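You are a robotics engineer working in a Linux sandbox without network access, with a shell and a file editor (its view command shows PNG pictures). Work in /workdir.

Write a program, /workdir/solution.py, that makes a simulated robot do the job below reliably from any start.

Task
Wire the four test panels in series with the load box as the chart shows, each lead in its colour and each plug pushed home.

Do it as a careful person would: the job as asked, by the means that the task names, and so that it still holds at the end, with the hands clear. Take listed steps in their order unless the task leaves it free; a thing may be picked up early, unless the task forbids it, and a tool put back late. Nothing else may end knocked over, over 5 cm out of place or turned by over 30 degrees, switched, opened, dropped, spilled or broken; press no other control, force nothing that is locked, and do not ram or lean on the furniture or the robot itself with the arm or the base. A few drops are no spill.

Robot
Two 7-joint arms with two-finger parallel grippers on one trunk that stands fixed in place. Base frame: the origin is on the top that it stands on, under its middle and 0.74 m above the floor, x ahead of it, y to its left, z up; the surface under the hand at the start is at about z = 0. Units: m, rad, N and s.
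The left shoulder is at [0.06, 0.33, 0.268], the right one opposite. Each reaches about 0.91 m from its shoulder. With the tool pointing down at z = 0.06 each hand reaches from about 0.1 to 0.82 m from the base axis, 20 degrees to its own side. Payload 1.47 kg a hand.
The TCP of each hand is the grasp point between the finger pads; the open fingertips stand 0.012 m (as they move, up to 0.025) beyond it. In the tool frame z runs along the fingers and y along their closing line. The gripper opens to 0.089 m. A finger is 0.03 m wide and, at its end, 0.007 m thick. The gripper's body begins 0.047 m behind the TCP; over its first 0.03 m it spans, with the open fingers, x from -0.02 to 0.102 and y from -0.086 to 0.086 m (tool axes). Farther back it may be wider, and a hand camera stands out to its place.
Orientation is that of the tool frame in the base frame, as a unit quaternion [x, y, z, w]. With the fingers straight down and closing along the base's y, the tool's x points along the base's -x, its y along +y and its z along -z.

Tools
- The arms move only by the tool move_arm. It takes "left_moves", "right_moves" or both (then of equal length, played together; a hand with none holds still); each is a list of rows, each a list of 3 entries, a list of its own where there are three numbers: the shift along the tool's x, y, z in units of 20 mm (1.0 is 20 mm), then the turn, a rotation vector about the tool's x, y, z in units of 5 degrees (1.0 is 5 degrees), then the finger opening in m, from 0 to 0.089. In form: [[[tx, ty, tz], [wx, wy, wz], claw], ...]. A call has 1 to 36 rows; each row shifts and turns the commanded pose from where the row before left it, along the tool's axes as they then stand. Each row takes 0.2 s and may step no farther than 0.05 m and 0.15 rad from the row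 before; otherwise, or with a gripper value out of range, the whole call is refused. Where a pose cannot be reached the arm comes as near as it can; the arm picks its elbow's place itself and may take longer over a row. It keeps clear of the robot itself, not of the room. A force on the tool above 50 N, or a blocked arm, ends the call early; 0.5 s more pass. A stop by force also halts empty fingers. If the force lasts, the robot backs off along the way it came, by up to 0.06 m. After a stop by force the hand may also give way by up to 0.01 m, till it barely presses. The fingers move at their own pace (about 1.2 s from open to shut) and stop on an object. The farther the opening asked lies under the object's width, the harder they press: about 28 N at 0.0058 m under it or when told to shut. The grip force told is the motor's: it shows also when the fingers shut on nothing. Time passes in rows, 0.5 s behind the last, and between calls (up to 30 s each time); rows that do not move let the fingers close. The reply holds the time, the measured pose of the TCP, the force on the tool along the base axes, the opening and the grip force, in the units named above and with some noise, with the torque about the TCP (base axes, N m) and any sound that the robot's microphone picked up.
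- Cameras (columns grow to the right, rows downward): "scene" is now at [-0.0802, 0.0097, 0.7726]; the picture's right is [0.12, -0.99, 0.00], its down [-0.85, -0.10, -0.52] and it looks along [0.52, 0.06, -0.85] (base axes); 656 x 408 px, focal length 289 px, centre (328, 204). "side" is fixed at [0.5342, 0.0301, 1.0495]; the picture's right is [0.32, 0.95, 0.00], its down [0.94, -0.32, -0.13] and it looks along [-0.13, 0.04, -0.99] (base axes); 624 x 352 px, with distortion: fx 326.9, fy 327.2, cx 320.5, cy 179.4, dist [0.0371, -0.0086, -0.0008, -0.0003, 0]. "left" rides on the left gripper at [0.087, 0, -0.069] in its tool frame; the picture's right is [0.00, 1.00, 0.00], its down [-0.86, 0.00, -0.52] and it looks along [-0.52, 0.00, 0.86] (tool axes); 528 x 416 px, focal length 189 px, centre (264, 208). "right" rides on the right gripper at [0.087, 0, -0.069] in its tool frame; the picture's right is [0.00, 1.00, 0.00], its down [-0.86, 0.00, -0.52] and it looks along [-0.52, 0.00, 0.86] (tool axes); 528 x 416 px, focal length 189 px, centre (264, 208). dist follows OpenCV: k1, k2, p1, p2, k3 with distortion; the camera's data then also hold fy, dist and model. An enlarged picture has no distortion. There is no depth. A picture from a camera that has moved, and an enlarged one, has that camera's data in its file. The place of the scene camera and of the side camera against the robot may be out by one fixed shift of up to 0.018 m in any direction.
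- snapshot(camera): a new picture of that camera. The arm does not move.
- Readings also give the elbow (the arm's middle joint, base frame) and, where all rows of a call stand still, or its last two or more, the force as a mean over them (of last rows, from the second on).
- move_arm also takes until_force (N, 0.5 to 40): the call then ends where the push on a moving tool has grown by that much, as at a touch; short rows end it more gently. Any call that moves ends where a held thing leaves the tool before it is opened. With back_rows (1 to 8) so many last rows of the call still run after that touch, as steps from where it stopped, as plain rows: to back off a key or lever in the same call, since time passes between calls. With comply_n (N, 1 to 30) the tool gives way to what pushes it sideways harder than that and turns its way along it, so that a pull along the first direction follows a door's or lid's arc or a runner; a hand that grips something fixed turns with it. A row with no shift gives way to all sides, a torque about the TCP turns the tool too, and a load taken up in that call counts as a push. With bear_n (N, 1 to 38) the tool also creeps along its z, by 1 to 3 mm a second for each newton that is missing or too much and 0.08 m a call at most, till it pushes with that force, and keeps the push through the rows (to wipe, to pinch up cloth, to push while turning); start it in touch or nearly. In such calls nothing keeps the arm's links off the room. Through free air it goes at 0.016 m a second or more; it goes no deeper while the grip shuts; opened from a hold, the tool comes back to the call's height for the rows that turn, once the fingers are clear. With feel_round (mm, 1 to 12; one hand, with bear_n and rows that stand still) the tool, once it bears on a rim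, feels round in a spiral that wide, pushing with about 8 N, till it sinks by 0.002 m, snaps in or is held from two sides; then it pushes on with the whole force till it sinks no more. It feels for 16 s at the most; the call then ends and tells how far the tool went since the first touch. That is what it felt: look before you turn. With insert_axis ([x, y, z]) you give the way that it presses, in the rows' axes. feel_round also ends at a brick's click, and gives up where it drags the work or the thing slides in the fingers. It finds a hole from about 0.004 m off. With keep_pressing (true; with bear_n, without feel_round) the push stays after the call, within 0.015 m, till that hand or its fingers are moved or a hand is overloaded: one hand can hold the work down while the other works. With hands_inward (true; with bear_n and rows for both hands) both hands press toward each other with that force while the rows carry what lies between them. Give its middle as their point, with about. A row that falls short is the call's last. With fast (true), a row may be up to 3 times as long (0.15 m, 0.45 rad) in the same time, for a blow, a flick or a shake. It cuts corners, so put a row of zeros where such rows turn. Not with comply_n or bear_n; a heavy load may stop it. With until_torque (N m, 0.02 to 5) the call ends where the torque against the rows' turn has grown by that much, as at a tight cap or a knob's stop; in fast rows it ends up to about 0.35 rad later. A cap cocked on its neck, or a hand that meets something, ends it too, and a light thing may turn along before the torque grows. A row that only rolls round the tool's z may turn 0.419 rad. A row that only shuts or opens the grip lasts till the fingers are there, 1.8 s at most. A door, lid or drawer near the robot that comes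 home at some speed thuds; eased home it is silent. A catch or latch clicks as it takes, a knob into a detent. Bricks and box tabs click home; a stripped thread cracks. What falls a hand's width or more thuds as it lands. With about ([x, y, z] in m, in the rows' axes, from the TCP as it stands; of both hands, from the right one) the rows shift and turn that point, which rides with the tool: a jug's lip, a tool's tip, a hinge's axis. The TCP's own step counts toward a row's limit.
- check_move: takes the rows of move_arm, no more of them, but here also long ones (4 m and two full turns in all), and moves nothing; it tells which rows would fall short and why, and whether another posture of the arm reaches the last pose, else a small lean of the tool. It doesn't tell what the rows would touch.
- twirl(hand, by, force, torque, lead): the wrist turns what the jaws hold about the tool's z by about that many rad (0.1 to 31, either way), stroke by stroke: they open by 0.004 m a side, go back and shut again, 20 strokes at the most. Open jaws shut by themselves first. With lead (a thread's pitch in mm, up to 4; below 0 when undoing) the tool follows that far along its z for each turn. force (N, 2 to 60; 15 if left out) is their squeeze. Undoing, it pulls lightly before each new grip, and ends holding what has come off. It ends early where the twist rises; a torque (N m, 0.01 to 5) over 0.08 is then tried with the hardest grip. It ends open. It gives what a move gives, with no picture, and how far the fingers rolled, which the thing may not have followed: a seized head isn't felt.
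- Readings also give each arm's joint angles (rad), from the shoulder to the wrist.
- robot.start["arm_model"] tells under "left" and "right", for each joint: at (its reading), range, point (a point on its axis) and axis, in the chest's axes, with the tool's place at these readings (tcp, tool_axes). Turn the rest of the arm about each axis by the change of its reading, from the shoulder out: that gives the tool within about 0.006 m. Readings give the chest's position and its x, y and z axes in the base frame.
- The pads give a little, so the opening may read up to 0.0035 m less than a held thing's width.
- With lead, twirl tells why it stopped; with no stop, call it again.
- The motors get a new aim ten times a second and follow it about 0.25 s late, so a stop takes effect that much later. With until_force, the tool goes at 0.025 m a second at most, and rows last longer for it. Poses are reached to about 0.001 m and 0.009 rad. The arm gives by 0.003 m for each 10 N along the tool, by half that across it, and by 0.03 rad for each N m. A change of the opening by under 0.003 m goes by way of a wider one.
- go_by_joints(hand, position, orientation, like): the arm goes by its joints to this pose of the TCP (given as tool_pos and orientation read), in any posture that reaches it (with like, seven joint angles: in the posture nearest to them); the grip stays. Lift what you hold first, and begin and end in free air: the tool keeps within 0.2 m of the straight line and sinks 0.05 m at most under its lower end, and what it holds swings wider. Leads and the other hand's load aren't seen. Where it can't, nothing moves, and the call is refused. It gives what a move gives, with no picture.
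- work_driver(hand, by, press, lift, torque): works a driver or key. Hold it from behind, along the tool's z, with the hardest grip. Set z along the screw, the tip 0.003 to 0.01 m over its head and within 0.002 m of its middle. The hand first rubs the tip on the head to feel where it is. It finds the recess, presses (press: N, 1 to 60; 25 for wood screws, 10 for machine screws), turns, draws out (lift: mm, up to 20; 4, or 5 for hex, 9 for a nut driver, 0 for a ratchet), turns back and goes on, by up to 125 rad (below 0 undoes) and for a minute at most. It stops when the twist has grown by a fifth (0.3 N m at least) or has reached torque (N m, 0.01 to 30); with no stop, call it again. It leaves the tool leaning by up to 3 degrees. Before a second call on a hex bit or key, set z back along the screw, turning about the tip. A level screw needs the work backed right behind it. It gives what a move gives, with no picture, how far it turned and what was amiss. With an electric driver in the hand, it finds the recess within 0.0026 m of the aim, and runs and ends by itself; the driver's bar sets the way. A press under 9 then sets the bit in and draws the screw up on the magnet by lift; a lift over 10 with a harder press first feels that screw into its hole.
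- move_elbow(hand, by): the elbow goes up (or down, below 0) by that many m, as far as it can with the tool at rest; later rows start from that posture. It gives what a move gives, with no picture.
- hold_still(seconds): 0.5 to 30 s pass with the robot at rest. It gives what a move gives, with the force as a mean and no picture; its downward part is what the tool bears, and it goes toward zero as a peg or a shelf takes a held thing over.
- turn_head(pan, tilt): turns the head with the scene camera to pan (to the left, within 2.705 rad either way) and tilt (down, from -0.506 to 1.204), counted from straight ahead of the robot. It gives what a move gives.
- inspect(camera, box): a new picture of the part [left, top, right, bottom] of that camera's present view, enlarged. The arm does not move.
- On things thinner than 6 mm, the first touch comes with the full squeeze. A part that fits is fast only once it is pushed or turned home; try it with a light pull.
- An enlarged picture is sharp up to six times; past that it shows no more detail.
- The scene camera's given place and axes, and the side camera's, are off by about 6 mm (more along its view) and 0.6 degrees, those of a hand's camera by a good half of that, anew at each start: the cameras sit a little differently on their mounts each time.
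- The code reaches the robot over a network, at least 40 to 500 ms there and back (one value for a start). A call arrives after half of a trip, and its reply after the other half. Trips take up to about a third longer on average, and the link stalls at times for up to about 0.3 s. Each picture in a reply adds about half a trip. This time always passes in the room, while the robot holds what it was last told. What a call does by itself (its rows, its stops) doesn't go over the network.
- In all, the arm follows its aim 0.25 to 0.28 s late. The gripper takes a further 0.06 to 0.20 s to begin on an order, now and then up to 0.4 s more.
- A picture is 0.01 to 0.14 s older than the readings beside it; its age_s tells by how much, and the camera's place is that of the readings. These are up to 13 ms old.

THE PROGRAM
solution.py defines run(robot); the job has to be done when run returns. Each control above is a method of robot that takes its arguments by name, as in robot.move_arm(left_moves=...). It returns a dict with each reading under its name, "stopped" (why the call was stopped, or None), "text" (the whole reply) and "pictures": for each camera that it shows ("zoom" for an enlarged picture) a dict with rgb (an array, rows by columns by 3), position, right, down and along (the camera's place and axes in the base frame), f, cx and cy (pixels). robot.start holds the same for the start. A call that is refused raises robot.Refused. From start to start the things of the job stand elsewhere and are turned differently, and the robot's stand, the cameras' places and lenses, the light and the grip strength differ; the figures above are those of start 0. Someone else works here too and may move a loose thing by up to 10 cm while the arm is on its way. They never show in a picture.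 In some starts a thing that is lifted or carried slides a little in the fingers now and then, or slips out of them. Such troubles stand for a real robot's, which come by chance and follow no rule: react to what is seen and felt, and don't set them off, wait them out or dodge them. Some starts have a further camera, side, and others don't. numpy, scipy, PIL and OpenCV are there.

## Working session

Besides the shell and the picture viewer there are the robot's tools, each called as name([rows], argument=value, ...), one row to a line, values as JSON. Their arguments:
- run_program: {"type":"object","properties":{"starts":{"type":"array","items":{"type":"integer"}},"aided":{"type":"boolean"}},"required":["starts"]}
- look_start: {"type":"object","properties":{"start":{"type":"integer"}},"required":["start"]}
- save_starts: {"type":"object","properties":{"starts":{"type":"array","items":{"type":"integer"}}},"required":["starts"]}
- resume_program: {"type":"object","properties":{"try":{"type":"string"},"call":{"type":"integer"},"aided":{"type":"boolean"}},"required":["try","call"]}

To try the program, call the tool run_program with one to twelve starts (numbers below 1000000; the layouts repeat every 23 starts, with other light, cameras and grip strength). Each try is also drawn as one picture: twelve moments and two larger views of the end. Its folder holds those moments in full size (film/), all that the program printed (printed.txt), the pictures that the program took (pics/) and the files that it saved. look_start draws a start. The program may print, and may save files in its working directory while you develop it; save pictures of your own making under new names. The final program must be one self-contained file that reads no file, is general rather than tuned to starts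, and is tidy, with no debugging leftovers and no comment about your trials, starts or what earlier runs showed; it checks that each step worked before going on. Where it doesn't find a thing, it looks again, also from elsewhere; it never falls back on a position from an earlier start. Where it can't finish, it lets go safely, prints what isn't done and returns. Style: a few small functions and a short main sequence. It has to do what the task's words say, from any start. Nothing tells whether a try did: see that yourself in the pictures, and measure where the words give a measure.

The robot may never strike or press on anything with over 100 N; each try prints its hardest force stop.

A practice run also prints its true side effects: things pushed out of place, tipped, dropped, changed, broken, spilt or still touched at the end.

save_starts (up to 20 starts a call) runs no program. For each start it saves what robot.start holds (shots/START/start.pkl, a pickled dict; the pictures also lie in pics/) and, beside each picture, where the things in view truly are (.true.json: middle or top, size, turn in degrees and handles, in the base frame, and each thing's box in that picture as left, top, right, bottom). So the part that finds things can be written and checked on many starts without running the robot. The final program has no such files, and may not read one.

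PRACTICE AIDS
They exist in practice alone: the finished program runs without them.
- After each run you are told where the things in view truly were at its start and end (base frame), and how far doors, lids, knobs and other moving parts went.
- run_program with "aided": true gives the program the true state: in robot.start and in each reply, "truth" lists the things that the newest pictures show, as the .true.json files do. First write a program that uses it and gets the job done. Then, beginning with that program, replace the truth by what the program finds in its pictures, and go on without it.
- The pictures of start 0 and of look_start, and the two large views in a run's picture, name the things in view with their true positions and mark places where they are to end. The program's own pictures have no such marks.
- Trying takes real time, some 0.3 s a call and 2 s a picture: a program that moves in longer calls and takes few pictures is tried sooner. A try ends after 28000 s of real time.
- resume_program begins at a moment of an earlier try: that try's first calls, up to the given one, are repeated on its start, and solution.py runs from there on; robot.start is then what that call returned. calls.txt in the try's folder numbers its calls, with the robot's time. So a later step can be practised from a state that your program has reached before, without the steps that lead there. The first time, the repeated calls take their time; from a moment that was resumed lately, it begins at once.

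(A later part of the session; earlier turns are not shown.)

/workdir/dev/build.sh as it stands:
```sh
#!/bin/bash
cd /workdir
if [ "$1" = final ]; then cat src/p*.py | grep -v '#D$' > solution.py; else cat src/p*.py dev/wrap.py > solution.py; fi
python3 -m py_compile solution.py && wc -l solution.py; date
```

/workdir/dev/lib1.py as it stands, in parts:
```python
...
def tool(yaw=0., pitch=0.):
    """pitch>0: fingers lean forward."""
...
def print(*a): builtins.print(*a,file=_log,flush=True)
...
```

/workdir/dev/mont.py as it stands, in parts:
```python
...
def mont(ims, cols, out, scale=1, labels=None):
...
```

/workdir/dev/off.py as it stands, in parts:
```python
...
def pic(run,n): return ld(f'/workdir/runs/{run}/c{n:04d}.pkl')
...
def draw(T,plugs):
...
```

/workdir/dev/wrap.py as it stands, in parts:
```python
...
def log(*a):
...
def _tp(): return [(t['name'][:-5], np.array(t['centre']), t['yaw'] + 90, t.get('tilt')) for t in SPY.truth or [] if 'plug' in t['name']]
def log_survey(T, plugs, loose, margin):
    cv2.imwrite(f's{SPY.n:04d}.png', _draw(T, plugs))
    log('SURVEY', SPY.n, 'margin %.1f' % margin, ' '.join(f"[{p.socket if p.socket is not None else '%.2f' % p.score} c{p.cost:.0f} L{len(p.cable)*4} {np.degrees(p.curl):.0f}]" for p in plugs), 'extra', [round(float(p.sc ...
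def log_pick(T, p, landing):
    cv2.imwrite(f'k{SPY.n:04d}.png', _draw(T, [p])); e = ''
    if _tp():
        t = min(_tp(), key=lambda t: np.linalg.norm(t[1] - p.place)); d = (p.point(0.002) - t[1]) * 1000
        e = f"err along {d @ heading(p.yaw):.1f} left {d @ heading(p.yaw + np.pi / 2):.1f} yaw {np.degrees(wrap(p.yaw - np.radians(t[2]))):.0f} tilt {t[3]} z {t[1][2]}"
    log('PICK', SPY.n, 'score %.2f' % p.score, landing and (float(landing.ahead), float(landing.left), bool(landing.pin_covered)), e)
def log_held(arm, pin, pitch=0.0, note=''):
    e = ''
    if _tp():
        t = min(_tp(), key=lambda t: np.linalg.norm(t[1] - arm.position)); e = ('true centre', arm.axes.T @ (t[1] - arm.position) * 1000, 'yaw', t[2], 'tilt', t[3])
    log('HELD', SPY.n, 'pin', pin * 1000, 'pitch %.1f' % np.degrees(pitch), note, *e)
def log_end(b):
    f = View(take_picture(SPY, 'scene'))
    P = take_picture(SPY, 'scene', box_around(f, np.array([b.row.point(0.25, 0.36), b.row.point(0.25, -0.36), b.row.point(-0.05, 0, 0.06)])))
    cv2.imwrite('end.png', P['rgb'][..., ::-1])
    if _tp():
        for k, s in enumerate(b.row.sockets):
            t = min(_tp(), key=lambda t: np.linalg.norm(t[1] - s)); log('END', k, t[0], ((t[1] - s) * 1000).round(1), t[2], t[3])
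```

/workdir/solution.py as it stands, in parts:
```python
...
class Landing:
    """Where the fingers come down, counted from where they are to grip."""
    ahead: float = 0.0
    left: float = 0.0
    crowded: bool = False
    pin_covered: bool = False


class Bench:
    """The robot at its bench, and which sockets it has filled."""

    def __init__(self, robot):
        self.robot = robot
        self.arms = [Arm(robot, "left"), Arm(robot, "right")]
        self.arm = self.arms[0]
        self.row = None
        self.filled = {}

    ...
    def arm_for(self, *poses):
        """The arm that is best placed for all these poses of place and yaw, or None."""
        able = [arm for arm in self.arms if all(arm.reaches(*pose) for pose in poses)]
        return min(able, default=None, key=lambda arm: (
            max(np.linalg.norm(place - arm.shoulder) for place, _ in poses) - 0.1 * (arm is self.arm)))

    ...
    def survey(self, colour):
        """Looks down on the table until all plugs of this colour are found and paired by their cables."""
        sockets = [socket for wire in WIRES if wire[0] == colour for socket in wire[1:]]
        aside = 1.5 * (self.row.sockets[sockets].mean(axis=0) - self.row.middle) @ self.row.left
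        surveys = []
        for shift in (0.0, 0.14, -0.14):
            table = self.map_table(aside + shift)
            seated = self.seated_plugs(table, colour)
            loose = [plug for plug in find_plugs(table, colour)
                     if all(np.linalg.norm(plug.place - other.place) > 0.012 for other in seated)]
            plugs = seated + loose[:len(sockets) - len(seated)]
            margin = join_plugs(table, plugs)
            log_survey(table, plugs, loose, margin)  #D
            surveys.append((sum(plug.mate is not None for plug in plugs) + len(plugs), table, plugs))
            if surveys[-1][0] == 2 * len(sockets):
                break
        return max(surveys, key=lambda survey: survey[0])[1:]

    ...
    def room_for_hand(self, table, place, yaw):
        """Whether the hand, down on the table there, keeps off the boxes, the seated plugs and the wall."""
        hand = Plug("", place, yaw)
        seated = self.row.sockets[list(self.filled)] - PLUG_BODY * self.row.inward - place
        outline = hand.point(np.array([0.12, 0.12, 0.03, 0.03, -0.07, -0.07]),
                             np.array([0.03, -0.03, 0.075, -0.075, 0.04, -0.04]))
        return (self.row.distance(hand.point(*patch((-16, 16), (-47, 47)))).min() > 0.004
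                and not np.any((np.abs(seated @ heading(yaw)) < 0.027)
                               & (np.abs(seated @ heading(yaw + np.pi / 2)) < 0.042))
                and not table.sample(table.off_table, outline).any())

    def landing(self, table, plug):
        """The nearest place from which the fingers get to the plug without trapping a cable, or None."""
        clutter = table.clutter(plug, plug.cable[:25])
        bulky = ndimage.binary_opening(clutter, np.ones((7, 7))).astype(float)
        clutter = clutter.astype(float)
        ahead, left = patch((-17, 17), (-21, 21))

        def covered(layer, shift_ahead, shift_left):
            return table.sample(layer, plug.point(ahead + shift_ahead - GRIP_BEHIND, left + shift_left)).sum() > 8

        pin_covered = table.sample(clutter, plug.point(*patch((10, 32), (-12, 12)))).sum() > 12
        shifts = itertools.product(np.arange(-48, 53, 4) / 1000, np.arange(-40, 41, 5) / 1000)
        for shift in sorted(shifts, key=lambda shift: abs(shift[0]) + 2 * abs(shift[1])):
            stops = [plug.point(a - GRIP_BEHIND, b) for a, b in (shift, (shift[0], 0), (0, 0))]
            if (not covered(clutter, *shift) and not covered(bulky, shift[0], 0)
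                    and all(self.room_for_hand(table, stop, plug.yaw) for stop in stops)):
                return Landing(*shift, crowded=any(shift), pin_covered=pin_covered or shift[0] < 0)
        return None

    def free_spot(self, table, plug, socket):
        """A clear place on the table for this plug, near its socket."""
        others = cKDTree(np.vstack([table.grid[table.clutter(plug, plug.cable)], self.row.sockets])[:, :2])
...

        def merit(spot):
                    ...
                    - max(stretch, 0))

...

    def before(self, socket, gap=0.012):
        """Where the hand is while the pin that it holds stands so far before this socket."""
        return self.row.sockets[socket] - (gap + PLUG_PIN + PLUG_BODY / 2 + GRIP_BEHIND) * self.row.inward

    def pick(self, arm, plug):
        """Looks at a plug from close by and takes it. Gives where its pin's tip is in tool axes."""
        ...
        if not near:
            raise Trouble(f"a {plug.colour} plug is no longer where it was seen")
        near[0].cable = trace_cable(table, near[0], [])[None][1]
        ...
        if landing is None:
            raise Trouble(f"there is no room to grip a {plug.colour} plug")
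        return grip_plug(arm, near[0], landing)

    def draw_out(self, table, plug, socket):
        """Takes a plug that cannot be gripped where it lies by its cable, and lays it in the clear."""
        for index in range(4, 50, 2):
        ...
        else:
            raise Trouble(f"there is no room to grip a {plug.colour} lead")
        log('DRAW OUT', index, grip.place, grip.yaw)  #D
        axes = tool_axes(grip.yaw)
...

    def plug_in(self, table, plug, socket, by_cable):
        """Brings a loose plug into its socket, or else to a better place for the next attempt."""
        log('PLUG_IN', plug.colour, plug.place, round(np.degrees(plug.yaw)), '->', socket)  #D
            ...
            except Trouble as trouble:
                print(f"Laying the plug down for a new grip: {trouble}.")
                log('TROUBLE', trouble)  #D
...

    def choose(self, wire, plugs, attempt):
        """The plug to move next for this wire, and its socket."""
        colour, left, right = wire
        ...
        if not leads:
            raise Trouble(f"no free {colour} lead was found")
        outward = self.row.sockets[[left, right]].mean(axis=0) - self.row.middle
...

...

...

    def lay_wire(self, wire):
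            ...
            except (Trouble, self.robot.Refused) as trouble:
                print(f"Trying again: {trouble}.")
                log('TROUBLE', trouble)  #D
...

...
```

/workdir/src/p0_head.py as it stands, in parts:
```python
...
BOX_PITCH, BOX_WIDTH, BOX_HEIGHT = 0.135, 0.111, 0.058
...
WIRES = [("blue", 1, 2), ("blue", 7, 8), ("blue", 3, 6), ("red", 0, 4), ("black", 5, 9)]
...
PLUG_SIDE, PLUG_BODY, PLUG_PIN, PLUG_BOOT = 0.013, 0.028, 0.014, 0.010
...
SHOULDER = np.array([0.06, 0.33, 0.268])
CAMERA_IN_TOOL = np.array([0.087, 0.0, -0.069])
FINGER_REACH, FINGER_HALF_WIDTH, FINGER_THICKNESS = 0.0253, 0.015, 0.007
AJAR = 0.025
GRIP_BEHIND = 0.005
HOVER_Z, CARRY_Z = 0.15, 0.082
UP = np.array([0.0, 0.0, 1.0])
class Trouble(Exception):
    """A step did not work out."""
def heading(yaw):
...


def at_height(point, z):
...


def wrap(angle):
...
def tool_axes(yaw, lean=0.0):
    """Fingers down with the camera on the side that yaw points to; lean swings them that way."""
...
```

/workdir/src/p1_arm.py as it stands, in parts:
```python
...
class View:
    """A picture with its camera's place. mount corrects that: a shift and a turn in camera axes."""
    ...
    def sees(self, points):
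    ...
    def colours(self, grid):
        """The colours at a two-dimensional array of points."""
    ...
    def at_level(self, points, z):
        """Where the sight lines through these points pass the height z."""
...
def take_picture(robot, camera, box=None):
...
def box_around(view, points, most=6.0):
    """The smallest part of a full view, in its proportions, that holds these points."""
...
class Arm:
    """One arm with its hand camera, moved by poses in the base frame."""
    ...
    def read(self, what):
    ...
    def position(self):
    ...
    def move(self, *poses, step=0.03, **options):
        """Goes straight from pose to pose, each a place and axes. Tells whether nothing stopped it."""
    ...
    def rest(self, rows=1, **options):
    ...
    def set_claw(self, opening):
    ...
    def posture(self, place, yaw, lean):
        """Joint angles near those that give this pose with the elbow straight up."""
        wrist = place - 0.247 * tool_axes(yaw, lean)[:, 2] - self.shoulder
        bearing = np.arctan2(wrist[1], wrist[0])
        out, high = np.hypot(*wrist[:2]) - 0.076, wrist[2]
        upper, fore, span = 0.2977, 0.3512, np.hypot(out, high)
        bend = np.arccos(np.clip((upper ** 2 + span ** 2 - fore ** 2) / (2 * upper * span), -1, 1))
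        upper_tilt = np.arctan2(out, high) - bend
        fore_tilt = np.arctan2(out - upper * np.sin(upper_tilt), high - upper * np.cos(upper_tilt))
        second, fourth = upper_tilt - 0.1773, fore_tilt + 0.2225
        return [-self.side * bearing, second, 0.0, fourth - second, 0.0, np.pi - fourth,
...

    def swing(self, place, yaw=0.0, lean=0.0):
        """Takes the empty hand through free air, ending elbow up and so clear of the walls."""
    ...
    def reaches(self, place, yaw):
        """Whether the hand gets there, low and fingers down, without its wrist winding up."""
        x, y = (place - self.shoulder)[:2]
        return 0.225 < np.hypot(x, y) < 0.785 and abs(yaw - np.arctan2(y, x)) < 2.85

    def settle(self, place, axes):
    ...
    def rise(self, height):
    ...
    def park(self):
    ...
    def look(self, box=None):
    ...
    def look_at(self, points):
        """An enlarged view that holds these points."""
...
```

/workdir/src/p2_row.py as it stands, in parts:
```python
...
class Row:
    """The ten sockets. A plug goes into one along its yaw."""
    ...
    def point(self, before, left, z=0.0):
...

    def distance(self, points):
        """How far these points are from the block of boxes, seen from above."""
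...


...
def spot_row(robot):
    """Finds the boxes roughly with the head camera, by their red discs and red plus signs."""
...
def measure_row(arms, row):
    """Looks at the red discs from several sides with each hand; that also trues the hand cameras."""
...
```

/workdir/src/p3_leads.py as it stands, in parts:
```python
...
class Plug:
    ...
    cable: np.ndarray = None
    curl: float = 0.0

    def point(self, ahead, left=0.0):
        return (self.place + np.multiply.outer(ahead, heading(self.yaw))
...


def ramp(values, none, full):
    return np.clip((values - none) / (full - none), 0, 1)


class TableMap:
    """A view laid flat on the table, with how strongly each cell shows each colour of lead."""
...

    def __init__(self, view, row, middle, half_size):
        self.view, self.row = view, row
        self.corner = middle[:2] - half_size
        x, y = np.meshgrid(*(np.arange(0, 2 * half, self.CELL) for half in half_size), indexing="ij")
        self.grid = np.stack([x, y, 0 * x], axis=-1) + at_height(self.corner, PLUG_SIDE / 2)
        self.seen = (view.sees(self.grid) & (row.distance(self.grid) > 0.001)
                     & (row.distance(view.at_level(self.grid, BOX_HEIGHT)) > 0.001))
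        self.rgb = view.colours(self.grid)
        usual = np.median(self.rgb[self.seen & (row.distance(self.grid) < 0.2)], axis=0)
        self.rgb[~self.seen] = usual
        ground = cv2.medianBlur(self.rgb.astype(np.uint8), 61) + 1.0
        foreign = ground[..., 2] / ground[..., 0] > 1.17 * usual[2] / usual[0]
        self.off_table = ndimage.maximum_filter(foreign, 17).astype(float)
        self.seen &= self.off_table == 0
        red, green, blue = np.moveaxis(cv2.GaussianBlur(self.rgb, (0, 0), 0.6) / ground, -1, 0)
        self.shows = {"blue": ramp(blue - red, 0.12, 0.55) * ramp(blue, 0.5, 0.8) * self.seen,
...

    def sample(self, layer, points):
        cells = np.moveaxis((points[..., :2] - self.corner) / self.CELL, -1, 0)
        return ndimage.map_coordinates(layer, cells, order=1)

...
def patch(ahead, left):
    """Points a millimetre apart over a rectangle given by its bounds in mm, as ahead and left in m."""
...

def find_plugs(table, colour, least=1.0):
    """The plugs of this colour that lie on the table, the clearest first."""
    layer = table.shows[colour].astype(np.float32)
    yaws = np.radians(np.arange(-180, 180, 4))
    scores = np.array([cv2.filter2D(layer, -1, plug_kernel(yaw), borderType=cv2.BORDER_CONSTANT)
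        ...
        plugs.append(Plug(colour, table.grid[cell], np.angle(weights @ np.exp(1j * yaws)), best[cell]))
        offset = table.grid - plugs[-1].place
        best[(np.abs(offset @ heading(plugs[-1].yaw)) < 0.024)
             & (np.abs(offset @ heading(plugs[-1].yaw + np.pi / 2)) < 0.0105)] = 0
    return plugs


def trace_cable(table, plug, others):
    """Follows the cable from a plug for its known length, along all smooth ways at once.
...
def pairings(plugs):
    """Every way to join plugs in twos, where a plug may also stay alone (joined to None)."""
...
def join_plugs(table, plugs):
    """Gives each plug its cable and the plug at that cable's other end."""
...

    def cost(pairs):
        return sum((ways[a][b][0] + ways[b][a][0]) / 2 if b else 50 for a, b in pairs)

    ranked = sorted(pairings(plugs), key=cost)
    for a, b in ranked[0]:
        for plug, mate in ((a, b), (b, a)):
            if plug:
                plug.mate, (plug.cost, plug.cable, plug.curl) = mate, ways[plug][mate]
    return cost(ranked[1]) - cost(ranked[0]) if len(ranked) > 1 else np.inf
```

View /workdir/tmp/a.png

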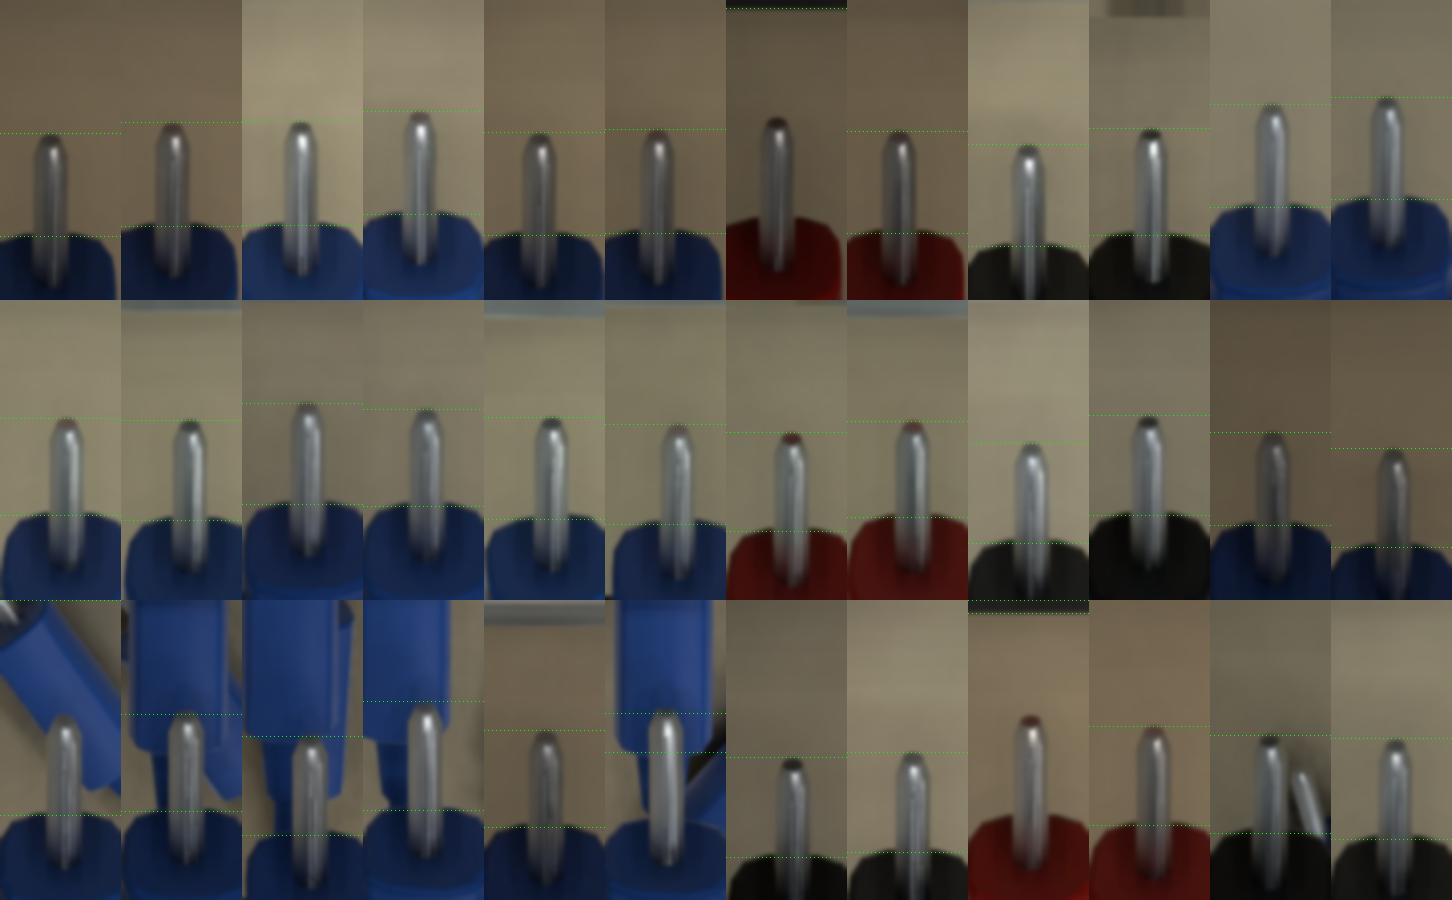

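```bash
cd /workdir && python3 - <<'E'
import re
def sub(f,a,b):
    s=open(f).read(); assert s.count(a)==1,(f,a,s.count(a)); open(f,'w').write(s.replace(a,b))
sub('src/p1_arm.py','''        """Whether the hand gets there, low and fingers down, without its wrist winding up."""
        x, y = (place - self.shoulder)[:2]
        return 0.225 < np.hypot(x, y) < 0.785 and abs(yaw - np.arctan2(y, x)) < 2.85
''','''        """Whether the hand gets there and above it, fingers down, without its wrist winding up."""
        x, y, z = at_height(place, max(place[2], HOVER_Z) + WRIST) - self.shoulder
        return (np.hypot(x, y) > 0.225 and np.hypot(np.hypot(x, y) - SHOULDER_SET, z) < UPPER_ARM + FOREARM - 0.02
                and abs(yaw - np.arctan2(y, x)) < 2.85)
''')
sub('src/p1_arm.py','''        wrist = place - 0.247 * tool_axes(yaw, lean)[:, 2] - self.shoulder
        bearing = np.arctan2(wrist[1], wrist[0])
        out, high = np.hypot(*wrist[:2]) - 0.076, wrist[2]
        upper, fore, span = 0.2977, 0.3512, np.hypot(out, high)
        bend = np.arccos(np.clip((upper ** 2 + span ** 2 - fore ** 2) / (2 * upper * span), -1, 1))
        upper_tilt = np.arctan2(out, high) - bend
        fore_tilt = np.arctan2(out - upper * np.sin(upper_tilt), high - upper * np.cos(upper_tilt))
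''','''        x, y, high = place - WRIST * tool_axes(yaw, lean)[:, 2] - self.shoulder
        bearing, out = np.arctan2(y, x), np.hypot(x, y) - SHOULDER_SET
        span = np.hypot(out, high)
        bend = np.arccos(np.clip((UPPER_ARM ** 2 + span ** 2 - FOREARM ** 2) / (2 * UPPER_ARM * span), -1, 1))
        upper_tilt = np.arctan2(out, high) - bend
        fore_tilt = np.arctan2(out - UPPER_ARM * np.sin(upper_tilt), high - UPPER_ARM * np.cos(upper_tilt))
''')
sub('src/p0_head.py','''CAMERA_IN_TOOL =''','''SHOULDER_SET, UPPER_ARM, FOREARM, WRIST = 0.076, 0.2977, 0.3512, 0.247
CAMERA_IN_TOOL =''')
sub('src/p3_leads.py','''    def __init__(self, view, row, middle, half_size):
        self.view, self.row = view, row
''','''    def __init__(self, view, row, middle, half_size):
        self.view = view
''')
sub('src/p3_leads.py','''        self.seen = (view.sees(self.grid) & (row.distance(self.grid) > 0.001)
                     & (row.distance(view.at_level(self.grid, BOX_HEIGHT)) > 0.001))
        self.rgb = view.colours(self.grid)
        usual = np.median(self.rgb[self.seen & (row.distance(self.grid) < 0.2)], axis=0)
        self.rgb[~self.seen] = usual
        ground = cv2.medianBlur(self.rgb.astype(np.uint8), 61) + 1.0
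        foreign = ground[..., 2] / ground[..., 0] > 1.17 * usual[2] / usual[0]
        self.off_table = ndimage.maximum_filter(foreign, 17).astype(float)
        self.seen &= self.off_table == 0
''','''        beside_boxes = (row.distance(self.grid) > 0.001) & (row.distance(view.at_level(self.grid, BOX_HEIGHT)) > 0.001)
        self.seen = view.sees(self.grid) & beside_boxes
        self.rgb = view.colours(self.grid)
        usual = np.median(self.rgb[self.seen & (row.distance(self.grid) < 0.3)], axis=0)
        tint = cv2.blur(self.rgb, (5, 5)) / usual
        foreign = ndimage.minimum_filter((tint[..., 2] > 1.17 * tint[..., 0]) & beside_boxes, 41)
        self.off_table = ndimage.maximum_filter(foreign, 53) & self.seen
        self.seen &= ~self.off_table
        nearest = ndimage.distance_transform_edt(~self.seen, return_distances=False, return_indices=True)
        ground = cv2.medianBlur(np.where(self.seen[..., None], self.rgb, usual).astype(np.uint8), 61) + 1.0
''')
sub('src/p3_leads.py','''        nearest = ndimage.distance_transform_edt(~self.seen, return_distances=False, return_indices=True)
''','')
sub('src/p3_leads.py','''        return ndimage.map_coordinates(layer, cells, order=1)''','''        return ndimage.map_coordinates(layer, cells, order=1, output=float)''')
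sub('src/p3_leads.py','''def find_plugs(table, colour, least=1.0):
    """The plugs of this colour that lie on the table, the clearest first."""
    layer = table.shows[colour].astype(np.float32)
''','''def find_plugs(table, colour, seated, least=1.0):
    """The plugs of this colour that lie on the table, the clearest first."""
    layer = table.shows[colour].astype(np.float32)
    for plug in seated:
        layer[plug.covers(table.grid, 0.024, 0.008)] = 0.5
''')
sub('src/p3_leads.py','''        offset = table.grid - plugs[-1].place
        best[(np.abs(offset @ heading(plugs[-1].yaw)) < 0.024)
             & (np.abs(offset @ heading(plugs[-1].yaw + np.pi / 2)) < 0.0105)] = 0
''','''        best[plugs[-1].covers(table.grid, 0.024, 0.0105)] = 0
''')
sub('src/p3_leads.py','''

def ramp(''','''
    def covers(self, points, along, across):
        offsets = points - self.place
        return (np.abs(offsets @ heading(self.yaw)) < along) & (np.abs(offsets @ heading(self.yaw + np.pi / 2)) < across)


def ramp(''')
sub('src/p3_leads.py','''    def cost(pairs):
        return sum((ways[a][b][0] + ways[b][a][0]) / 2 if b else 50 for a, b in pairs)

    ranked = sorted(pairings(plugs), key=cost)
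    for a, b in ranked[0]:
        for plug, mate in ((a, b), (b, a)):
            if plug:
                plug.mate, (plug.cost, plug.cable, plug.curl) = mate, ways[plug][mate]
    return cost(ranked[1]) - cost(ranked[0]) if len(ranked) > 1 else np.inf
''','''    def cost(a, b):
        if b is None:
            return 30 + min(ways[a][None][0], 30)
        as_laid = any({a.socket, b.socket} == set(wire[1:]) for wire in WIRES)
        return (ways[a][b][0] + ways[b][a][0]) / 2 - 8 * as_laid

    def total(pairs):
        return sum(cost(*pair) for pair in pairs)

    best = min(pairings(plugs), key=total)
    for plug, mate in best + [(b, a) for a, b in best if b]:
        rivals = [total(pairs) for pairs in pairings(plugs) if (plug, mate) not in pairs and (mate, plug) not in pairs]
        plug.mate, plug.certainty = mate, min(rivals, default=np.inf) - total(best)
        plug.cable, plug.curl = ways[plug][mate][1:]
        plug.cost = ways[plug][mate][0]  #D
''')
sub('src/p3_leads.py','''    curl: float = 0.0
''','''    curl: float = 0.0
    certainty: float = 0.0
''')
E
cat > src/p4_hand.py <<'E'
# ---------------------------------------------------------------- handling a plug

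def check_grip(arm):
    if abs(arm.read("width") - PLUG_SIDE) > 0.002:
        raise Trouble("no plug sits squarely between the fingers")


def held_pin(arm, level):
    """Looks at the held plug, which was gripped at this level along the tool, against two backgrounds.

    Gives where its pin's tip is in tool axes, and how far the pin points upward.
    """
    ahead, aside = np.arange(0.016, 0.046, 0.0001), np.arange(-0.006, 0.00605, 0.0001)
    grid = np.stack(np.meshgrid(ahead, aside, level, indexing="ij"), axis=-1)[:, :, 0]
    edges = []
    for shift in (None, [0.012, 0.012, 0.0]):
        if shift:
            arm.move((arm.position + arm.axes @ shift, arm.axes), until_force=5)
        check_grip(arm)
        points = arm.position + grid @ arm.axes.T
        rgb = cv2.GaussianBlur(arm.look_at(points.reshape(-1, 3)).colours(points), (0, 0), 2)
        edges.append(np.linalg.norm(np.gradient(rgb, axis=(0, 1)), axis=-1))
    across_pin, along_pin = np.min(edges, axis=0)
    shoulders = [across_pin[:200, np.abs(aside - middle) < 0.0007].mean(axis=1) for middle in (0.0034, -0.0034)]
    front = np.argmax(np.minimum(*shoulders))
    stripes = along_pin[front:, np.abs(aside) < 0.0026].mean(axis=1)
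    tip = front + np.argmax(np.cumsum(stripes - 0.35 * np.median(stripes[10:50])))

    def sight(ahead, down):
        return (ahead - CAMERA_IN_TOOL[0]) / (down - CAMERA_IN_TOOL[2])

    def misfit(guess):
        length, pitch = guess
        body, half = length - PLUG_PIN, PLUG_SIDE / 2 - 0.0005
        return [sight(length * np.cos(pitch) + 0.0003, level - length * np.sin(pitch)) - sight(ahead[tip], level),
                sight(body * np.cos(pitch) + half * np.sin(pitch), level - body * np.sin(pitch) + half * np.cos(pitch))
                - sight(ahead[front], level)]

    length, pitch = least_squares(misfit, [PIN_AHEAD, 0.0]).x
    pin = np.array([length * np.cos(pitch), 0.0, level - length * np.sin(pitch)])
    log_held(arm, pin, pitch, 'level %.1f len %.1f stripes %.1f' % (level * 1000, (tip - front) / 10, np.median(stripes[10:50])))  #D
    if np.median(stripes[10:50]) < 1.0 or abs(pitch) > 0.17 or abs(length - PIN_AHEAD - 0.0005) > 0.004:
        raise Trouble("the plug has shifted in the fingers")
    return pin, pitch


def grip_plug(arm, plug, landing):
    """Comes down at the landing, brushes in to the plug and grips it. Gives its level along the tool."""
    axes = tool_axes(plug.yaw)
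    low = FINGER_REACH + (0.005 if landing.crowded else 0.0017)
    over = FINGER_REACH + PLUG_SIDE + 0.002

    def pose(ahead, left, z):
        return at_height(plug.point(ahead - GRIP_BEHIND, left), z), axes

    arm.move(pose(landing.ahead, landing.left, CARRY_Z - 0.01))
    arm.settle(*pose(landing.ahead, landing.left, CARRY_Z - 0.01))
    way = [pose(landing.ahead, landing.left, over), pose(landing.ahead, 0, over), pose(landing.ahead, 0, low),
           pose(0, 0, low)]
    arm.move(*way, step=0.005, until_force=5)
    if np.linalg.norm(arm.position - way[-1][0]) > 0.0035:
        raise Trouble("the fingers met something on their way to a plug")
    arm.set_claw(0.0)
    check_grip(arm)
    level = arm.position[2] - PLUG_SIDE / 2
    if landing.pin_covered:
        arm.move(pose(min(landing.ahead, 0) - 0.025, 0, low + 0.001), step=0.005, until_force=6)
    return level


def carry(arm, *poses):
    """Lifts what the hand holds over the plugged leads and takes it along, unless its cable pulls."""
    lift = at_height(arm.position, CARRY_Z), arm.axes
    if not arm.move(lift, *[(at_height(place, CARRY_Z), axes) for place, axes in poses], step=0.02, until_force=5):
        raise Trouble("a lead got caught or slipped out while it was carried")


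def lay_down(arm):
    """Lowers what the hand holds to the table, lets go of it and rises."""
    if arm.read("width") > 0.0015:
        arm.move((at_height(arm.position, FINGER_REACH + 0.003), arm.axes), step=0.005, until_force=3)
    let_go(arm)


def let_go(arm):
    arm.set_claw(AJAR)
    arm.move((at_height(arm.position, max(arm.position[2], CARRY_Z)), arm.axes), step=0.01, until_force=8)
    arm.rise(HOVER_Z)


def push_home(arm, row):
    arm.rest(8, bear_n=18, insert_axis=(arm.axes.T @ row.inward).tolist())


def insert_plug(arm, row, socket, level):
    """From above and before a socket, sets the held plug's pin into it and pushes the plug home."""
    goal = row.sockets[socket]
    for _ in range(2):
        carry(arm, (row.before(socket, 0.024) + 0.012 * row.left, tool_axes(row.yaw)))
        pin, pitch = held_pin(arm, level)
        axes = tool_axes(row.yaw, -pitch)

        def depth():
            return (arm.position + arm.axes @ pin - goal) @ row.inward

        start = goal - 0.006 * row.inward - axes @ pin + 0.0005 * UP
        if not arm.move((start - 0.003 * row.inward, axes), (start, axes), step=0.005, until_force=5):
            raise Trouble("the plug did not get down to its socket")
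        arm.settle(start, axes)
        arm.move((arm.position + 0.02 * row.inward, arm.axes), step=0.0015, until_force=4)
        log('   touch depth', round(depth() * 1000, 1), (arm.position + arm.axes @ pin - goal) * 1000)  #D
        check_grip(arm)
        if depth() < 0.003:
            arm.rest(5, bear_n=15, feel_round=4, insert_axis=(arm.axes.T @ row.inward).tolist())
        if depth() > 0.003:
            push_home(arm, row)
        log('   final depth', round(depth() * 1000, 1), (arm.position + arm.axes @ pin - goal) * 1000)  #D
        if depth() > PLUG_PIN - 0.004:
            return
        arm.move((start - 0.006 * row.inward, axes), step=0.005)
    raise Trouble("a plug did not go into its socket")


def standing_out(arm, row, socket, colour):
    """Looks straight down on a socket. Gives how far its plug is from home, or None if it has none."""
    rear = row.sockets[socket] - PLUG_BODY * row.inward
    arm.swing(at_height(rear, HOVER_Z) - CAMERA_IN_TOOL[0] * row.inward, row.yaw)
    plug = Plug(colour, rear, row.yaw)
    view = arm.look_at(plug.point(np.array([0.035, -0.035]), np.array([0.04, -0.04])))
    out, aside = np.arange(-0.02, 0.02, 0.0001), np.arange(-0.012, 0.01205, 0.0001)
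    rgb = cv2.GaussianBlur(view.colours(plug.point(*np.meshgrid(-out, aside, indexing="ij"))), (0, 0), 2)
    steps = np.linalg.norm(np.gradient(np.log(rgb + 15), axis=1), axis=-1)
    flanks = np.min([steps[:, np.abs(aside - side * PLUG_SIDE / 2) < 0.0013].max(axis=1) for side in (1, -1)], axis=0)
    body = np.median(flanks[(out > -0.012) & (out < -0.002)])
    end = out[np.argmax(np.cumsum(np.minimum(flanks, body) - 0.5 * body))]
    log_home(row, socket, body, end)  #D
    return end if body > 0.02 else None


def grip_seated(arm, row, socket, out):
    place, axes = row.before(socket, out - PLUG_PIN) + (FINGER_REACH - 0.006) * UP, tool_axes(row.yaw)
    arm.move((at_height(place, CARRY_Z), axes))
    arm.settle(at_height(place, CARRY_Z), axes)
    if not arm.move((place, axes), step=0.005, until_force=4):
        raise Trouble("the fingers met something on their way to a seated plug")
    arm.set_claw(0.0)
    check_grip(arm)


E
python3 - <<'E'
def sub(f,a,b):
    s=open(f).read(); assert s.count(a)==1,(f,a,s.count(a)); open(f,'w').write(s.replace(a,b))
sub('/workdir/src/p0_head.py','''HOVER_Z,''','''PIN_AHEAD = GRIP_BEHIND + PLUG_BODY / 2 + PLUG_PIN
HOVER_Z,''')
sub('/workdir/src/p2_row.py','''    def distance(self''','''    def before(self, socket, gap=0.012):
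        """Where the fingers are while the pin that they hold stands so far before this socket."""
        return self.sockets[socket] - (gap + PIN_AHEAD) * self.inward

    def distance(self''')
E
cat > src/p5_job.py <<'E'
# ---------------------------------------------------------------- the job

@dataclass
class Landing:
    """Where the fingers come down, counted from where they are to grip."""
    ahead: float = 0.0
    left: float = 0.0
    crowded: bool = False
    pin_covered: bool = False


class Bench:
    """The robot at its bench, and which sockets it has filled."""

    def __init__(self, robot):
        self.robot = robot
        self.arms = [Arm(robot, "left"), Arm(robot, "right")]
        self.arm = self.arms[0]
        self.row = None
        self.filled = {}

    def use(self, arm):
        if arm is None:
            raise Trouble("no arm reaches there")
        if arm is not self.arm:
            self.arm.park()
        self.arm = arm
        return arm

    def arm_for(self, *poses):
        """The arm that is best placed for all these poses of place and yaw, or None."""
        able = [arm for arm in self.arms if all(arm.reaches(*pose) for pose in poses)]
        return min(able, default=None, key=lambda arm: (
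            max(np.linalg.norm(place - arm.shoulder) for place, _ in poses) - 0.1 * (arm is self.arm)))

    def at_socket(self, socket):
        return self.row.before(socket, -PLUG_PIN), self.row.yaw

    def map_table(self, before, aside):
        place = self.row.point(before, aside, 0.55) - tool_axes(self.row.yaw) @ CAMERA_IN_TOOL
        place[1] = np.clip(place[1], -0.46, 0.46)
        while not self.arm_for((place, self.row.yaw)) and place[2] > 0.3:
            place[2] -= 0.02
        arm = self.use(self.arm_for((place, self.row.yaw)))
        arm.swing(place, self.row.yaw)
        halves = [arm.look([left, 52, left + 198, 208]).picture for left in (66, 264)]
        view = View(dict(halves[0], rgb=np.hstack([half["rgb"] for half in halves])), arm.mount)
        return TableMap(view, self.row, view.origin - 0.13 * self.row.inward, np.array([0.22, 0.48]))

    def survey(self, colour):
        """Looks down on the table until all plugs of this colour are found and paired by their cables."""
        sockets = [socket for wire in WIRES if wire[0] == colour for socket in wire[1:]]
        aside = 1.5 * (self.row.sockets[sockets].mean(axis=0) - self.row.middle) @ self.row.left
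        surveys = []
        for before, outward in ((0.06, 0.0), (-0.05, 0.14), (0.1, -0.14)):
            table = self.map_table(before, aside + outward * np.copysign(1, aside))
            seated = self.seated_plugs(table, colour)
            loose = find_plugs(table, colour, seated)
            plugs = seated + loose[:len(sockets) - len(seated)]
            join_plugs(table, plugs)
            log_survey(table, plugs, loose)  #D
            surveys.append((sum(plug.mate is not None for plug in plugs) + len(plugs), table, plugs))
            if surveys[-1][0] == 2 * len(sockets):
                break
        return max(surveys, key=lambda survey: survey[0])[1:]

    def seated_plugs(self, table, colour):
        """The seated plugs of this colour, each where it shows on the map."""
        return [Plug(colour, table.view.at_level(self.row.sockets[socket] - PLUG_BODY / 2 * self.row.inward,
                                                 PLUG_SIDE / 2), self.row.yaw, socket=socket)
                for socket in self.filled if self.filled[socket] == colour]

    def room_for_hand(self, table, place, yaw):
        """Whether the hand, down on the table there, keeps off the boxes, the seated plugs and the wall."""
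        hand = Plug("", place, yaw)
        outline = hand.point(np.array([0.12, 0.12, 0.03, 0.03, -0.07, -0.07]),
                             np.array([0.03, -0.03, 0.075, -0.075, 0.04, -0.04]))
        return (self.row.distance(hand.point(*patch((-16, 16), (-47, 47)))).min() > 0.004
                and self.row.distance(outline[2:4] - 0.03 * self.row.inward).min() > 0
                and not hand.covers(self.row.sockets[list(self.filled)] - PLUG_BODY * self.row.inward, 0.027, 0.042).any()
                and not table.sample(table.off_table, outline).any())

    def landing(self, table, plug):
        """The nearest place from which the fingers get to the plug without trapping a cable, or None."""
        clutter = table.clutter(plug, plug.cable[:25])
        bulky = ndimage.binary_opening(clutter, np.ones((7, 7)))
        ahead, left = patch((-17, 17), (-21, 21))

        def covered(layer, shift_ahead, shift_left):
            return table.sample(layer, plug.point(ahead + shift_ahead - GRIP_BEHIND, left + shift_left)).sum() > 8

        pin_covered = table.sample(clutter, plug.point(*patch((10, 32), (-12, 12)))).sum() > 12
        shifts = itertools.product(np.arange(-48, 53, 4) / 1000, np.arange(-40, 41, 5) / 1000)
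        for shift in sorted(shifts, key=lambda shift: abs(shift[0]) + 2 * abs(shift[1])):
            stops = [plug.point(a - GRIP_BEHIND, b) for a, b in (shift, (shift[0], 0), (0, 0))]
            if (not covered(clutter, *shift) and not covered(bulky, shift[0], 0)
                    and all(self.room_for_hand(table, stop, plug.yaw) for stop in stops)):
                return Landing(*shift, crowded=any(shift), pin_covered=pin_covered or shift[0] < 0)
        return None

    def free_spot(self, table, plug, socket):
        """A clear place on the table for this plug, near its socket."""
        others = cKDTree(np.vstack([table.grid[table.clutter(plug, plug.cable)], self.row.sockets])[:, :2])
        spots = [self.row.sockets[socket] - before * self.row.inward + aside * self.row.left
                 for before in np.arange(0.08, 0.2, 0.01) for aside in np.arange(-0.3, 0.3, 0.01)]

        def merit(spot):
            stretch = np.linalg.norm(spot - plug.mate.place) - 0.27 if plug.mate else 0
            return (min(others.query(spot[:2])[0], 0.045) - 0.05 * np.linalg.norm(spot - self.row.sockets[socket])
                    - max(stretch, 0) + bool(self.arm_for((spot, self.row.yaw), self.at_socket(socket))))

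        return max((spot for spot in spots if self.arm.reaches(spot, self.row.yaw)), default=self.arm.position, key=merit)

    def put_aside(self, table, plug, socket, behind=0.0):
        carry(self.arm, (self.free_spot(table, plug, socket) - behind * self.row.inward, tool_axes(self.row.yaw)))
        lay_down(self.arm)

    def pick(self, arm, plug):
        """Looks at a plug from close by and takes it. Gives its level along the tool."""
        self.use(arm).swing(at_height(plug.point(-GRIP_BEHIND), HOVER_Z), plug.yaw)
        view = arm.look_at(plug.point(np.array([0.075, 0.075, -0.09]), np.array([0.08, -0.08, 0.0])))
        table = TableMap(view, self.row, plug.place, np.array([0.12, 0.12]))
        near = [other for other in find_plugs(table, plug.colour, self.seated_plugs(table, plug.colour), least=0.85)
                if np.linalg.norm(other.place - plug.place) < 0.009 and abs(wrap(other.yaw - plug.yaw)) < 0.4]
        if not near:
            log_pick(table, plug, None)  #D
            raise Trouble(f"a {plug.colour} plug is no longer where it was seen")
        near[0].cable = trace_cable(table, near[0], [])[None][1]
        landing = self.landing(table, near[0])
        log_pick(table, near[0], landing)  #D
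        if landing is None:
            raise Trouble(f"there is no room to grip a {plug.colour} plug")
        return grip_plug(arm, near[0], landing)

    def draw_out(self, table, plug, socket):
        """Takes a plug that cannot be gripped where it lies by its cable, and lays it in the clear."""
        for index in range(4, 60, 2):
            along = plug.cable[index - 3] - plug.cable[index + 3]
            grip = Plug(plug.colour, plug.cable[index], np.arctan2(along[1], along[0]))
            clutter = table.clutter(plug, plug.cable[:index + 15])
            arm = self.arm_for((grip.place, grip.yaw))
            if (arm and self.room_for_hand(table, grip.place, grip.yaw)
                    and table.sample(clutter, grip.point(*patch((-19, 19), (-21, 21)))).sum() < 8):
                break
        else:
            raise Trouble(f"there is no room to grip a {plug.colour} lead")
        log('DRAW OUT', index, grip.place, grip.yaw)  #D
        axes = tool_axes(grip.yaw)
        self.use(arm).swing(at_height(grip.place, HOVER_Z), grip.yaw)
        arm.move((at_height(grip.place, CARRY_Z), axes))
        arm.move((at_height(grip.place, FINGER_REACH + 0.0005), axes), step=0.004, until_force=4)
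        arm.set_claw(0.0)
        self.put_aside(table, plug, socket, behind=min(0.03 + 0.004 * index, 0.08))

    def plug_in(self, table, plug, socket, by_cable):
        """Brings a loose plug into its socket, or else to a better place for the next attempt."""
        log('PLUG_IN', plug.colour, plug.place, round(np.degrees(plug.yaw)), '->', socket)  #D
        grip = plug.point(-GRIP_BEHIND), plug.yaw
        if by_cable or not plug.score or not self.arm_for(grip) or not self.landing(table, plug):
            return self.draw_out(table, plug, socket)
        arm = self.arm_for(grip, self.at_socket(socket))
        level = self.pick(arm or self.arm_for(grip), plug)
        if arm:
            gap = np.clip(self.row.distance(arm.position) - PIN_AHEAD, 0.024, 0.08)
            carry(arm, (self.row.before(socket, gap), tool_axes(self.row.yaw)))
            try:
                insert_plug(arm, self.row, socket, level)
                self.filled[socket] = plug.colour
                let_go(arm)
                return self.see_home(socket)
            except Trouble as trouble:
                print(f"Laying the plug down for a new grip: {trouble}.")
                log('TROUBLE', trouble)  #D
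                check_grip(arm)
        self.put_aside(table, plug, socket)

    def see_home(self, socket):
        """Tells whether the plug in this socket is home, and pushes it once more if it stands out."""
        arm = self.use(self.arm_for(self.at_socket(socket)))
        out = standing_out(arm, self.row, socket, self.filled[socket])
        if out is None:
            del self.filled[socket]
        elif out > 0.001:
            grip_seated(arm, self.row, socket, out)
            push_home(arm, self.row)
            let_go(arm)
        return out is not None and out <= 0.001

    def unplug(self, table, plug):
        log('UNPLUG', plug.socket)  #D
        arm = self.use(self.arm_for(self.at_socket(plug.socket)))
        out = standing_out(arm, self.row, plug.socket, plug.colour)
        if out is not None:
            grip_seated(arm, self.row, plug.socket, out)
            arm.move((arm.position - 0.025 * self.row.inward, arm.axes), step=0.002)
        del self.filled[plug.socket]
        check_grip(arm)
        self.put_aside(table, plug, plug.socket)

    def choose(self, wire, plugs, attempt):
        """The plug to move next for this wire, and its socket."""
        colour, left, right = wire
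        for plug in plugs:
            if plug.socket in (left, right):
                return plug.mate or hidden_mate(plug), left + right - plug.socket
        leads = [(plug, plug.mate or hidden_mate(plug)) for plug in plugs if plug.socket is None]
        leads = [sorted(lead, key=lambda plug: -plug.curl - 3 * plug.place @ self.row.left)
                 for lead in leads if lead[1].socket is None]
        if not leads:
            raise Trouble(f"no free {colour} lead was found")
        outward = self.row.sockets[[left, right]].mean(axis=0) - self.row.middle
        lead = max(leads, key=lambda lead: (lead[0].place + lead[1].place) @ self.row.left * (outward @ self.row.left))

        def bother(move):
            offset = lead[move[0] is lead[0]].place - self.row.before(move[1])
            return ((abs(offset @ self.row.left) < 0.04) + np.clip((np.linalg.norm(offset) - 0.2) / 0.2, 0, 0.9)
                    + 2 * (not move[0].score))

        return sorted(zip(lead, (left, right)), key=bother)[attempt // 2 % 2]

    def advance(self, wire, failures):
        """Takes the next step that this wire needs. Tells whether it needed none."""
        table, plugs = self.survey(wire[0])
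        ends = [plug for plug in plugs if plug.socket in wire[1:]]
        astray = [end for end in ends if end.mate and end.mate not in ends
                  and (len(ends) == 2 or end.mate.socket is not None)]
        if astray:
            self.unplug(table, astray[-1])
        elif len(ends) == 2:
            return all([self.see_home(socket) for socket in wire[1:]])
        else:
            self.plug_in(table, *self.choose(wire, plugs, failures), by_cable=failures % 4 == 3)
        return False

    def lay_wire(self, wire):
        """Works on a wire until it is seen to be right. Tells whether it was so from the first."""
        failures = 0
        for step in range(12):
            try:
                if self.advance(wire, failures):
                    return step == 0
                failures = 0
            except (Trouble, self.robot.Refused) as trouble:
                print(f"Trying again: {trouble}.")
                log('TROUBLE', trouble)  #D
                failures += 1
                self.free_hand()
        return False

    def free_hand(self):
        if self.arm.claw < AJAR:
            lay_down(self.arm)
        else:
            self.arm.rise(HOVER_Z)


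def run(robot):
    bench = Bench(robot)
    for arm in bench.arms:
        arm.park()
        arm.set_claw(AJAR)
    bench.row = measure_row(bench.arms, spot_row(robot))
    for _ in range(3):
        if all([bench.lay_wire(wire) for wire in WIRES]):
            print("All five leads are in and every plug is home.")
            break
    bench.arm.park()
    log_end(bench)  #D
E
cat >> src/p3_leads.py <<'E'
def hidden_mate(plug):
    """A stand-in for the unseen plug at the far end of this plug's cable."""
    along = plug.cable[-1] - plug.cable[-4]
    yaw = np.arctan2(along[1], along[0])
    return Plug(plug.colour, plug.cable[-1] + (PLUG_BOOT + PLUG_BODY / 2) * heading(yaw), yaw, score=0.0,
                mate=plug, cable=plug.cable[::-1], curl=-plug.curl)


E
python3 - <<'E'
def sub(f,a,b):
    s=open(f).read(); assert s.count(a)==1,(f,a,s.count(a)); open(f,'w').write(s.replace(a,b))
f='/workdir/dev/wrap.py'
sub(f,"def log_survey(T, plugs, loose, margin):","def log_survey(T, plugs, loose):")
sub(f,"""'margin %.1f' % margin, ' '.join(f"[{p.socket if p.socket is not None else '%.2f' % p.score} c{p.cost:.0f} L{len(p.cable)*4} {np.degrees(p.curl):.0f}]" for p in plugs)""",
 """' '.join(f"[{_nm(p)}-{_nm(p.mate)} c{p.cost:.0f} L{len(p.cable)*4} m{p.certainty:.0f}]" for p in plugs if p.mate is None or plugs.index(p) < plugs.index(p.mate))""")
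sub(f,"def log_survey","def _nm(p): return 'x' if p is None else p.socket if p.socket is not None else '%.2f' % p.score\ndef log_survey")
sub(f,"e = ('true centre', arm.axes.T @ (t[1] - arm.position) * 1000, 'yaw', t[2], 'tilt', t[3])","a = np.radians(t[3] - 90); e = ('true tip', (arm.axes.T @ (t[1] - arm.position + 0.026 * np.array([np.cos(a), 0, np.sin(a)])) * 1000).round(1), 'pitch', t[3] - 90)")
sub(f,"'pin', pin * 1000,","'pin', (pin * 1000).round(1),")
sub(f,"def log_end(b):","""def log_home(row, socket, body, end):
    e = ''
    if _tp():
        t = min(_tp(), key=lambda t: np.linalg.norm(t[1] - row.sockets[socket])); e = (t[0], ((t[1] - row.sockets[socket]) * 1000).round(1), t[3])
    log('HOME', SPY.n, socket, 'body %.3f out %.1f' % (body, end * 1000), *e)
def log_end(b):""")
sub(f,"    if _tp():\n        for k, s","""    cv2.imwrite('chart.png', take_picture(SPY, 'scene', box_around(f, np.array([b.row.point(-0.25, 0.3, 0.48), b.row.point(-0.25, -0.3, 0.48), b.row.point(0, 0, 0.0)])))['rgb'][..., ::-1])
    if _tp():
        for k, s""")
E
cat > dev/sum.py <<'E'
import sys,glob,re,collections
for d in sorted(glob.glob(f'/workdir/runs/{sys.argv[1]}_*'),key=lambda d:int(d.split('start')[1])):
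    L=open(d+'/log.txt').read().split('\n'); n=0; ev=[]; outs=[]; ends=[]; fm=0; ey=0
    for l in L:
        m=re.match(r'(\d+) ',l)
        if m:
            n=int(m.group(1)); f=re.search(r' F \[(.*?)\]',l)
            if f: fm=max(fm,sum(float(x)**2 for x in f.group(1).split(','))**.5)
            f=re.search(r' ey (\S+)',l)
            if f: ey=max(ey,abs(float(f.group(1))))
            if 'out of reach' in l: ev.append((n,'OUT-OF-REACH'))
        if l.startswith('TROUBLE'): ev.append((n,l[8:48]))
        if l.startswith(('DRAW','UNPLUG')): ev.append((n,l[:8]))
        if l.startswith('HOME'): outs.append(float(l.split('out ')[1].split()[0]))
        if l.startswith('END'):
            v=[float(x) for x in re.search(r'\[(.*?)\]',l).group(1).split()]; ends.append(l.split()[2][-1] if abs(v[0]+12)<0.9 and abs(v[1])<3 and abs(v[2])<2 else '_')
    g=collections.defaultdict(list)
    for k,e in ev: g[e].append(k)
    print(d.split('_start')[1],'OK' if ''.join(ends)=='deeedkeeek' else 'ends:'+''.join(ends),'calls',n,L[-2][:20],'F%.0f ey%.2f'%(fm,ey),'out',(min(outs),max(outs)) if outs else '','; '.join(f"{e} {v[:5]}{'+%d'%(len(v)-5) if len(v)>5 else ''}" for e,v in g.items()))
E
dev/build.sh
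cat > tmp/t.py <<'E'
exec(open('dev/off.py').read())
import ast,time
def setup(run):
    l=[l for l in open(f'runs/{run}/log.txt') if 'MOUNT' in l][-1]; m=ast.literal_eval(l.split('MOUNT')[1])
    d=np.array(l.split('[')[1].split(']')[0].split(),float).reshape(3,5).T
    return Row(d),dict(left=np.array(m[0]),right=np.array(m[1]))
ims=[]
for r,n,fl in [('009_start3',32,[]),('009_start5',88,[1,2,7]),('009_start5',191,[1,2,7]),('009_start10',193,[])]:
    row,M=setup(r); a,b=pic(r,n-1),pic(r,n)
    v=View(dict(a,rgb=np.hstack([a['rgb'],b['rgb']])),M[a['kw']['camera']]); T=TableMap(v,row,v.origin-0.13*row.inward,np.array([.22,.48]))
    B=Bench.__new__(Bench); B.row=row; B.filled={k:'blue' for k in fl}; col='blue' if n!=193 else 'red'
    se=B.seated_plugs(T,col); lo=find_plugs(T,col,se); pl=se+lo[:6-len(se)]; join_plugs(T,pl)
    print([(p.socket,round(float(p.score),2),round(p.cost),round(p.certainty)) for p in pl],[p.score for p in lo if p not in pl])
    T.rgb[T.off_table]/=2; ims.append(draw(T,pl))
mont(ims,2,'tmp/a.png',0.8)
E
python3 tmp/t.py
```

```text
1012 solution.py
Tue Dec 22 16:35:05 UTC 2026
[(None, 1.35, 6, 65), (None, 1.35, 6, 65), (None, 1.35, 5, 65), (None, 1.35, 6, 65), (None, 1.32, 6, 65), (None, 1.31, 5, 65)] []
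[(1, 1.0, 22, 79), (2, 1.0, 22, 79), (7, 1.0, 5, 50), (None, 1.37, 5, 50), (None, 1.36, 5, 50), (None, 1.19, 5, 50)] [np.float32(1.003559)]
[(1, 1.0, 22, 79), (2, 1.0, 22, 79), (7, 1.0, 9, 16), (None, 1.42, 9, 16), (None, 1.37, 5, 16), (None, 1.29, 4, 16)] []
[(None, 1.43, 5, 64), (None, 1.42, 4, 64)] []
```

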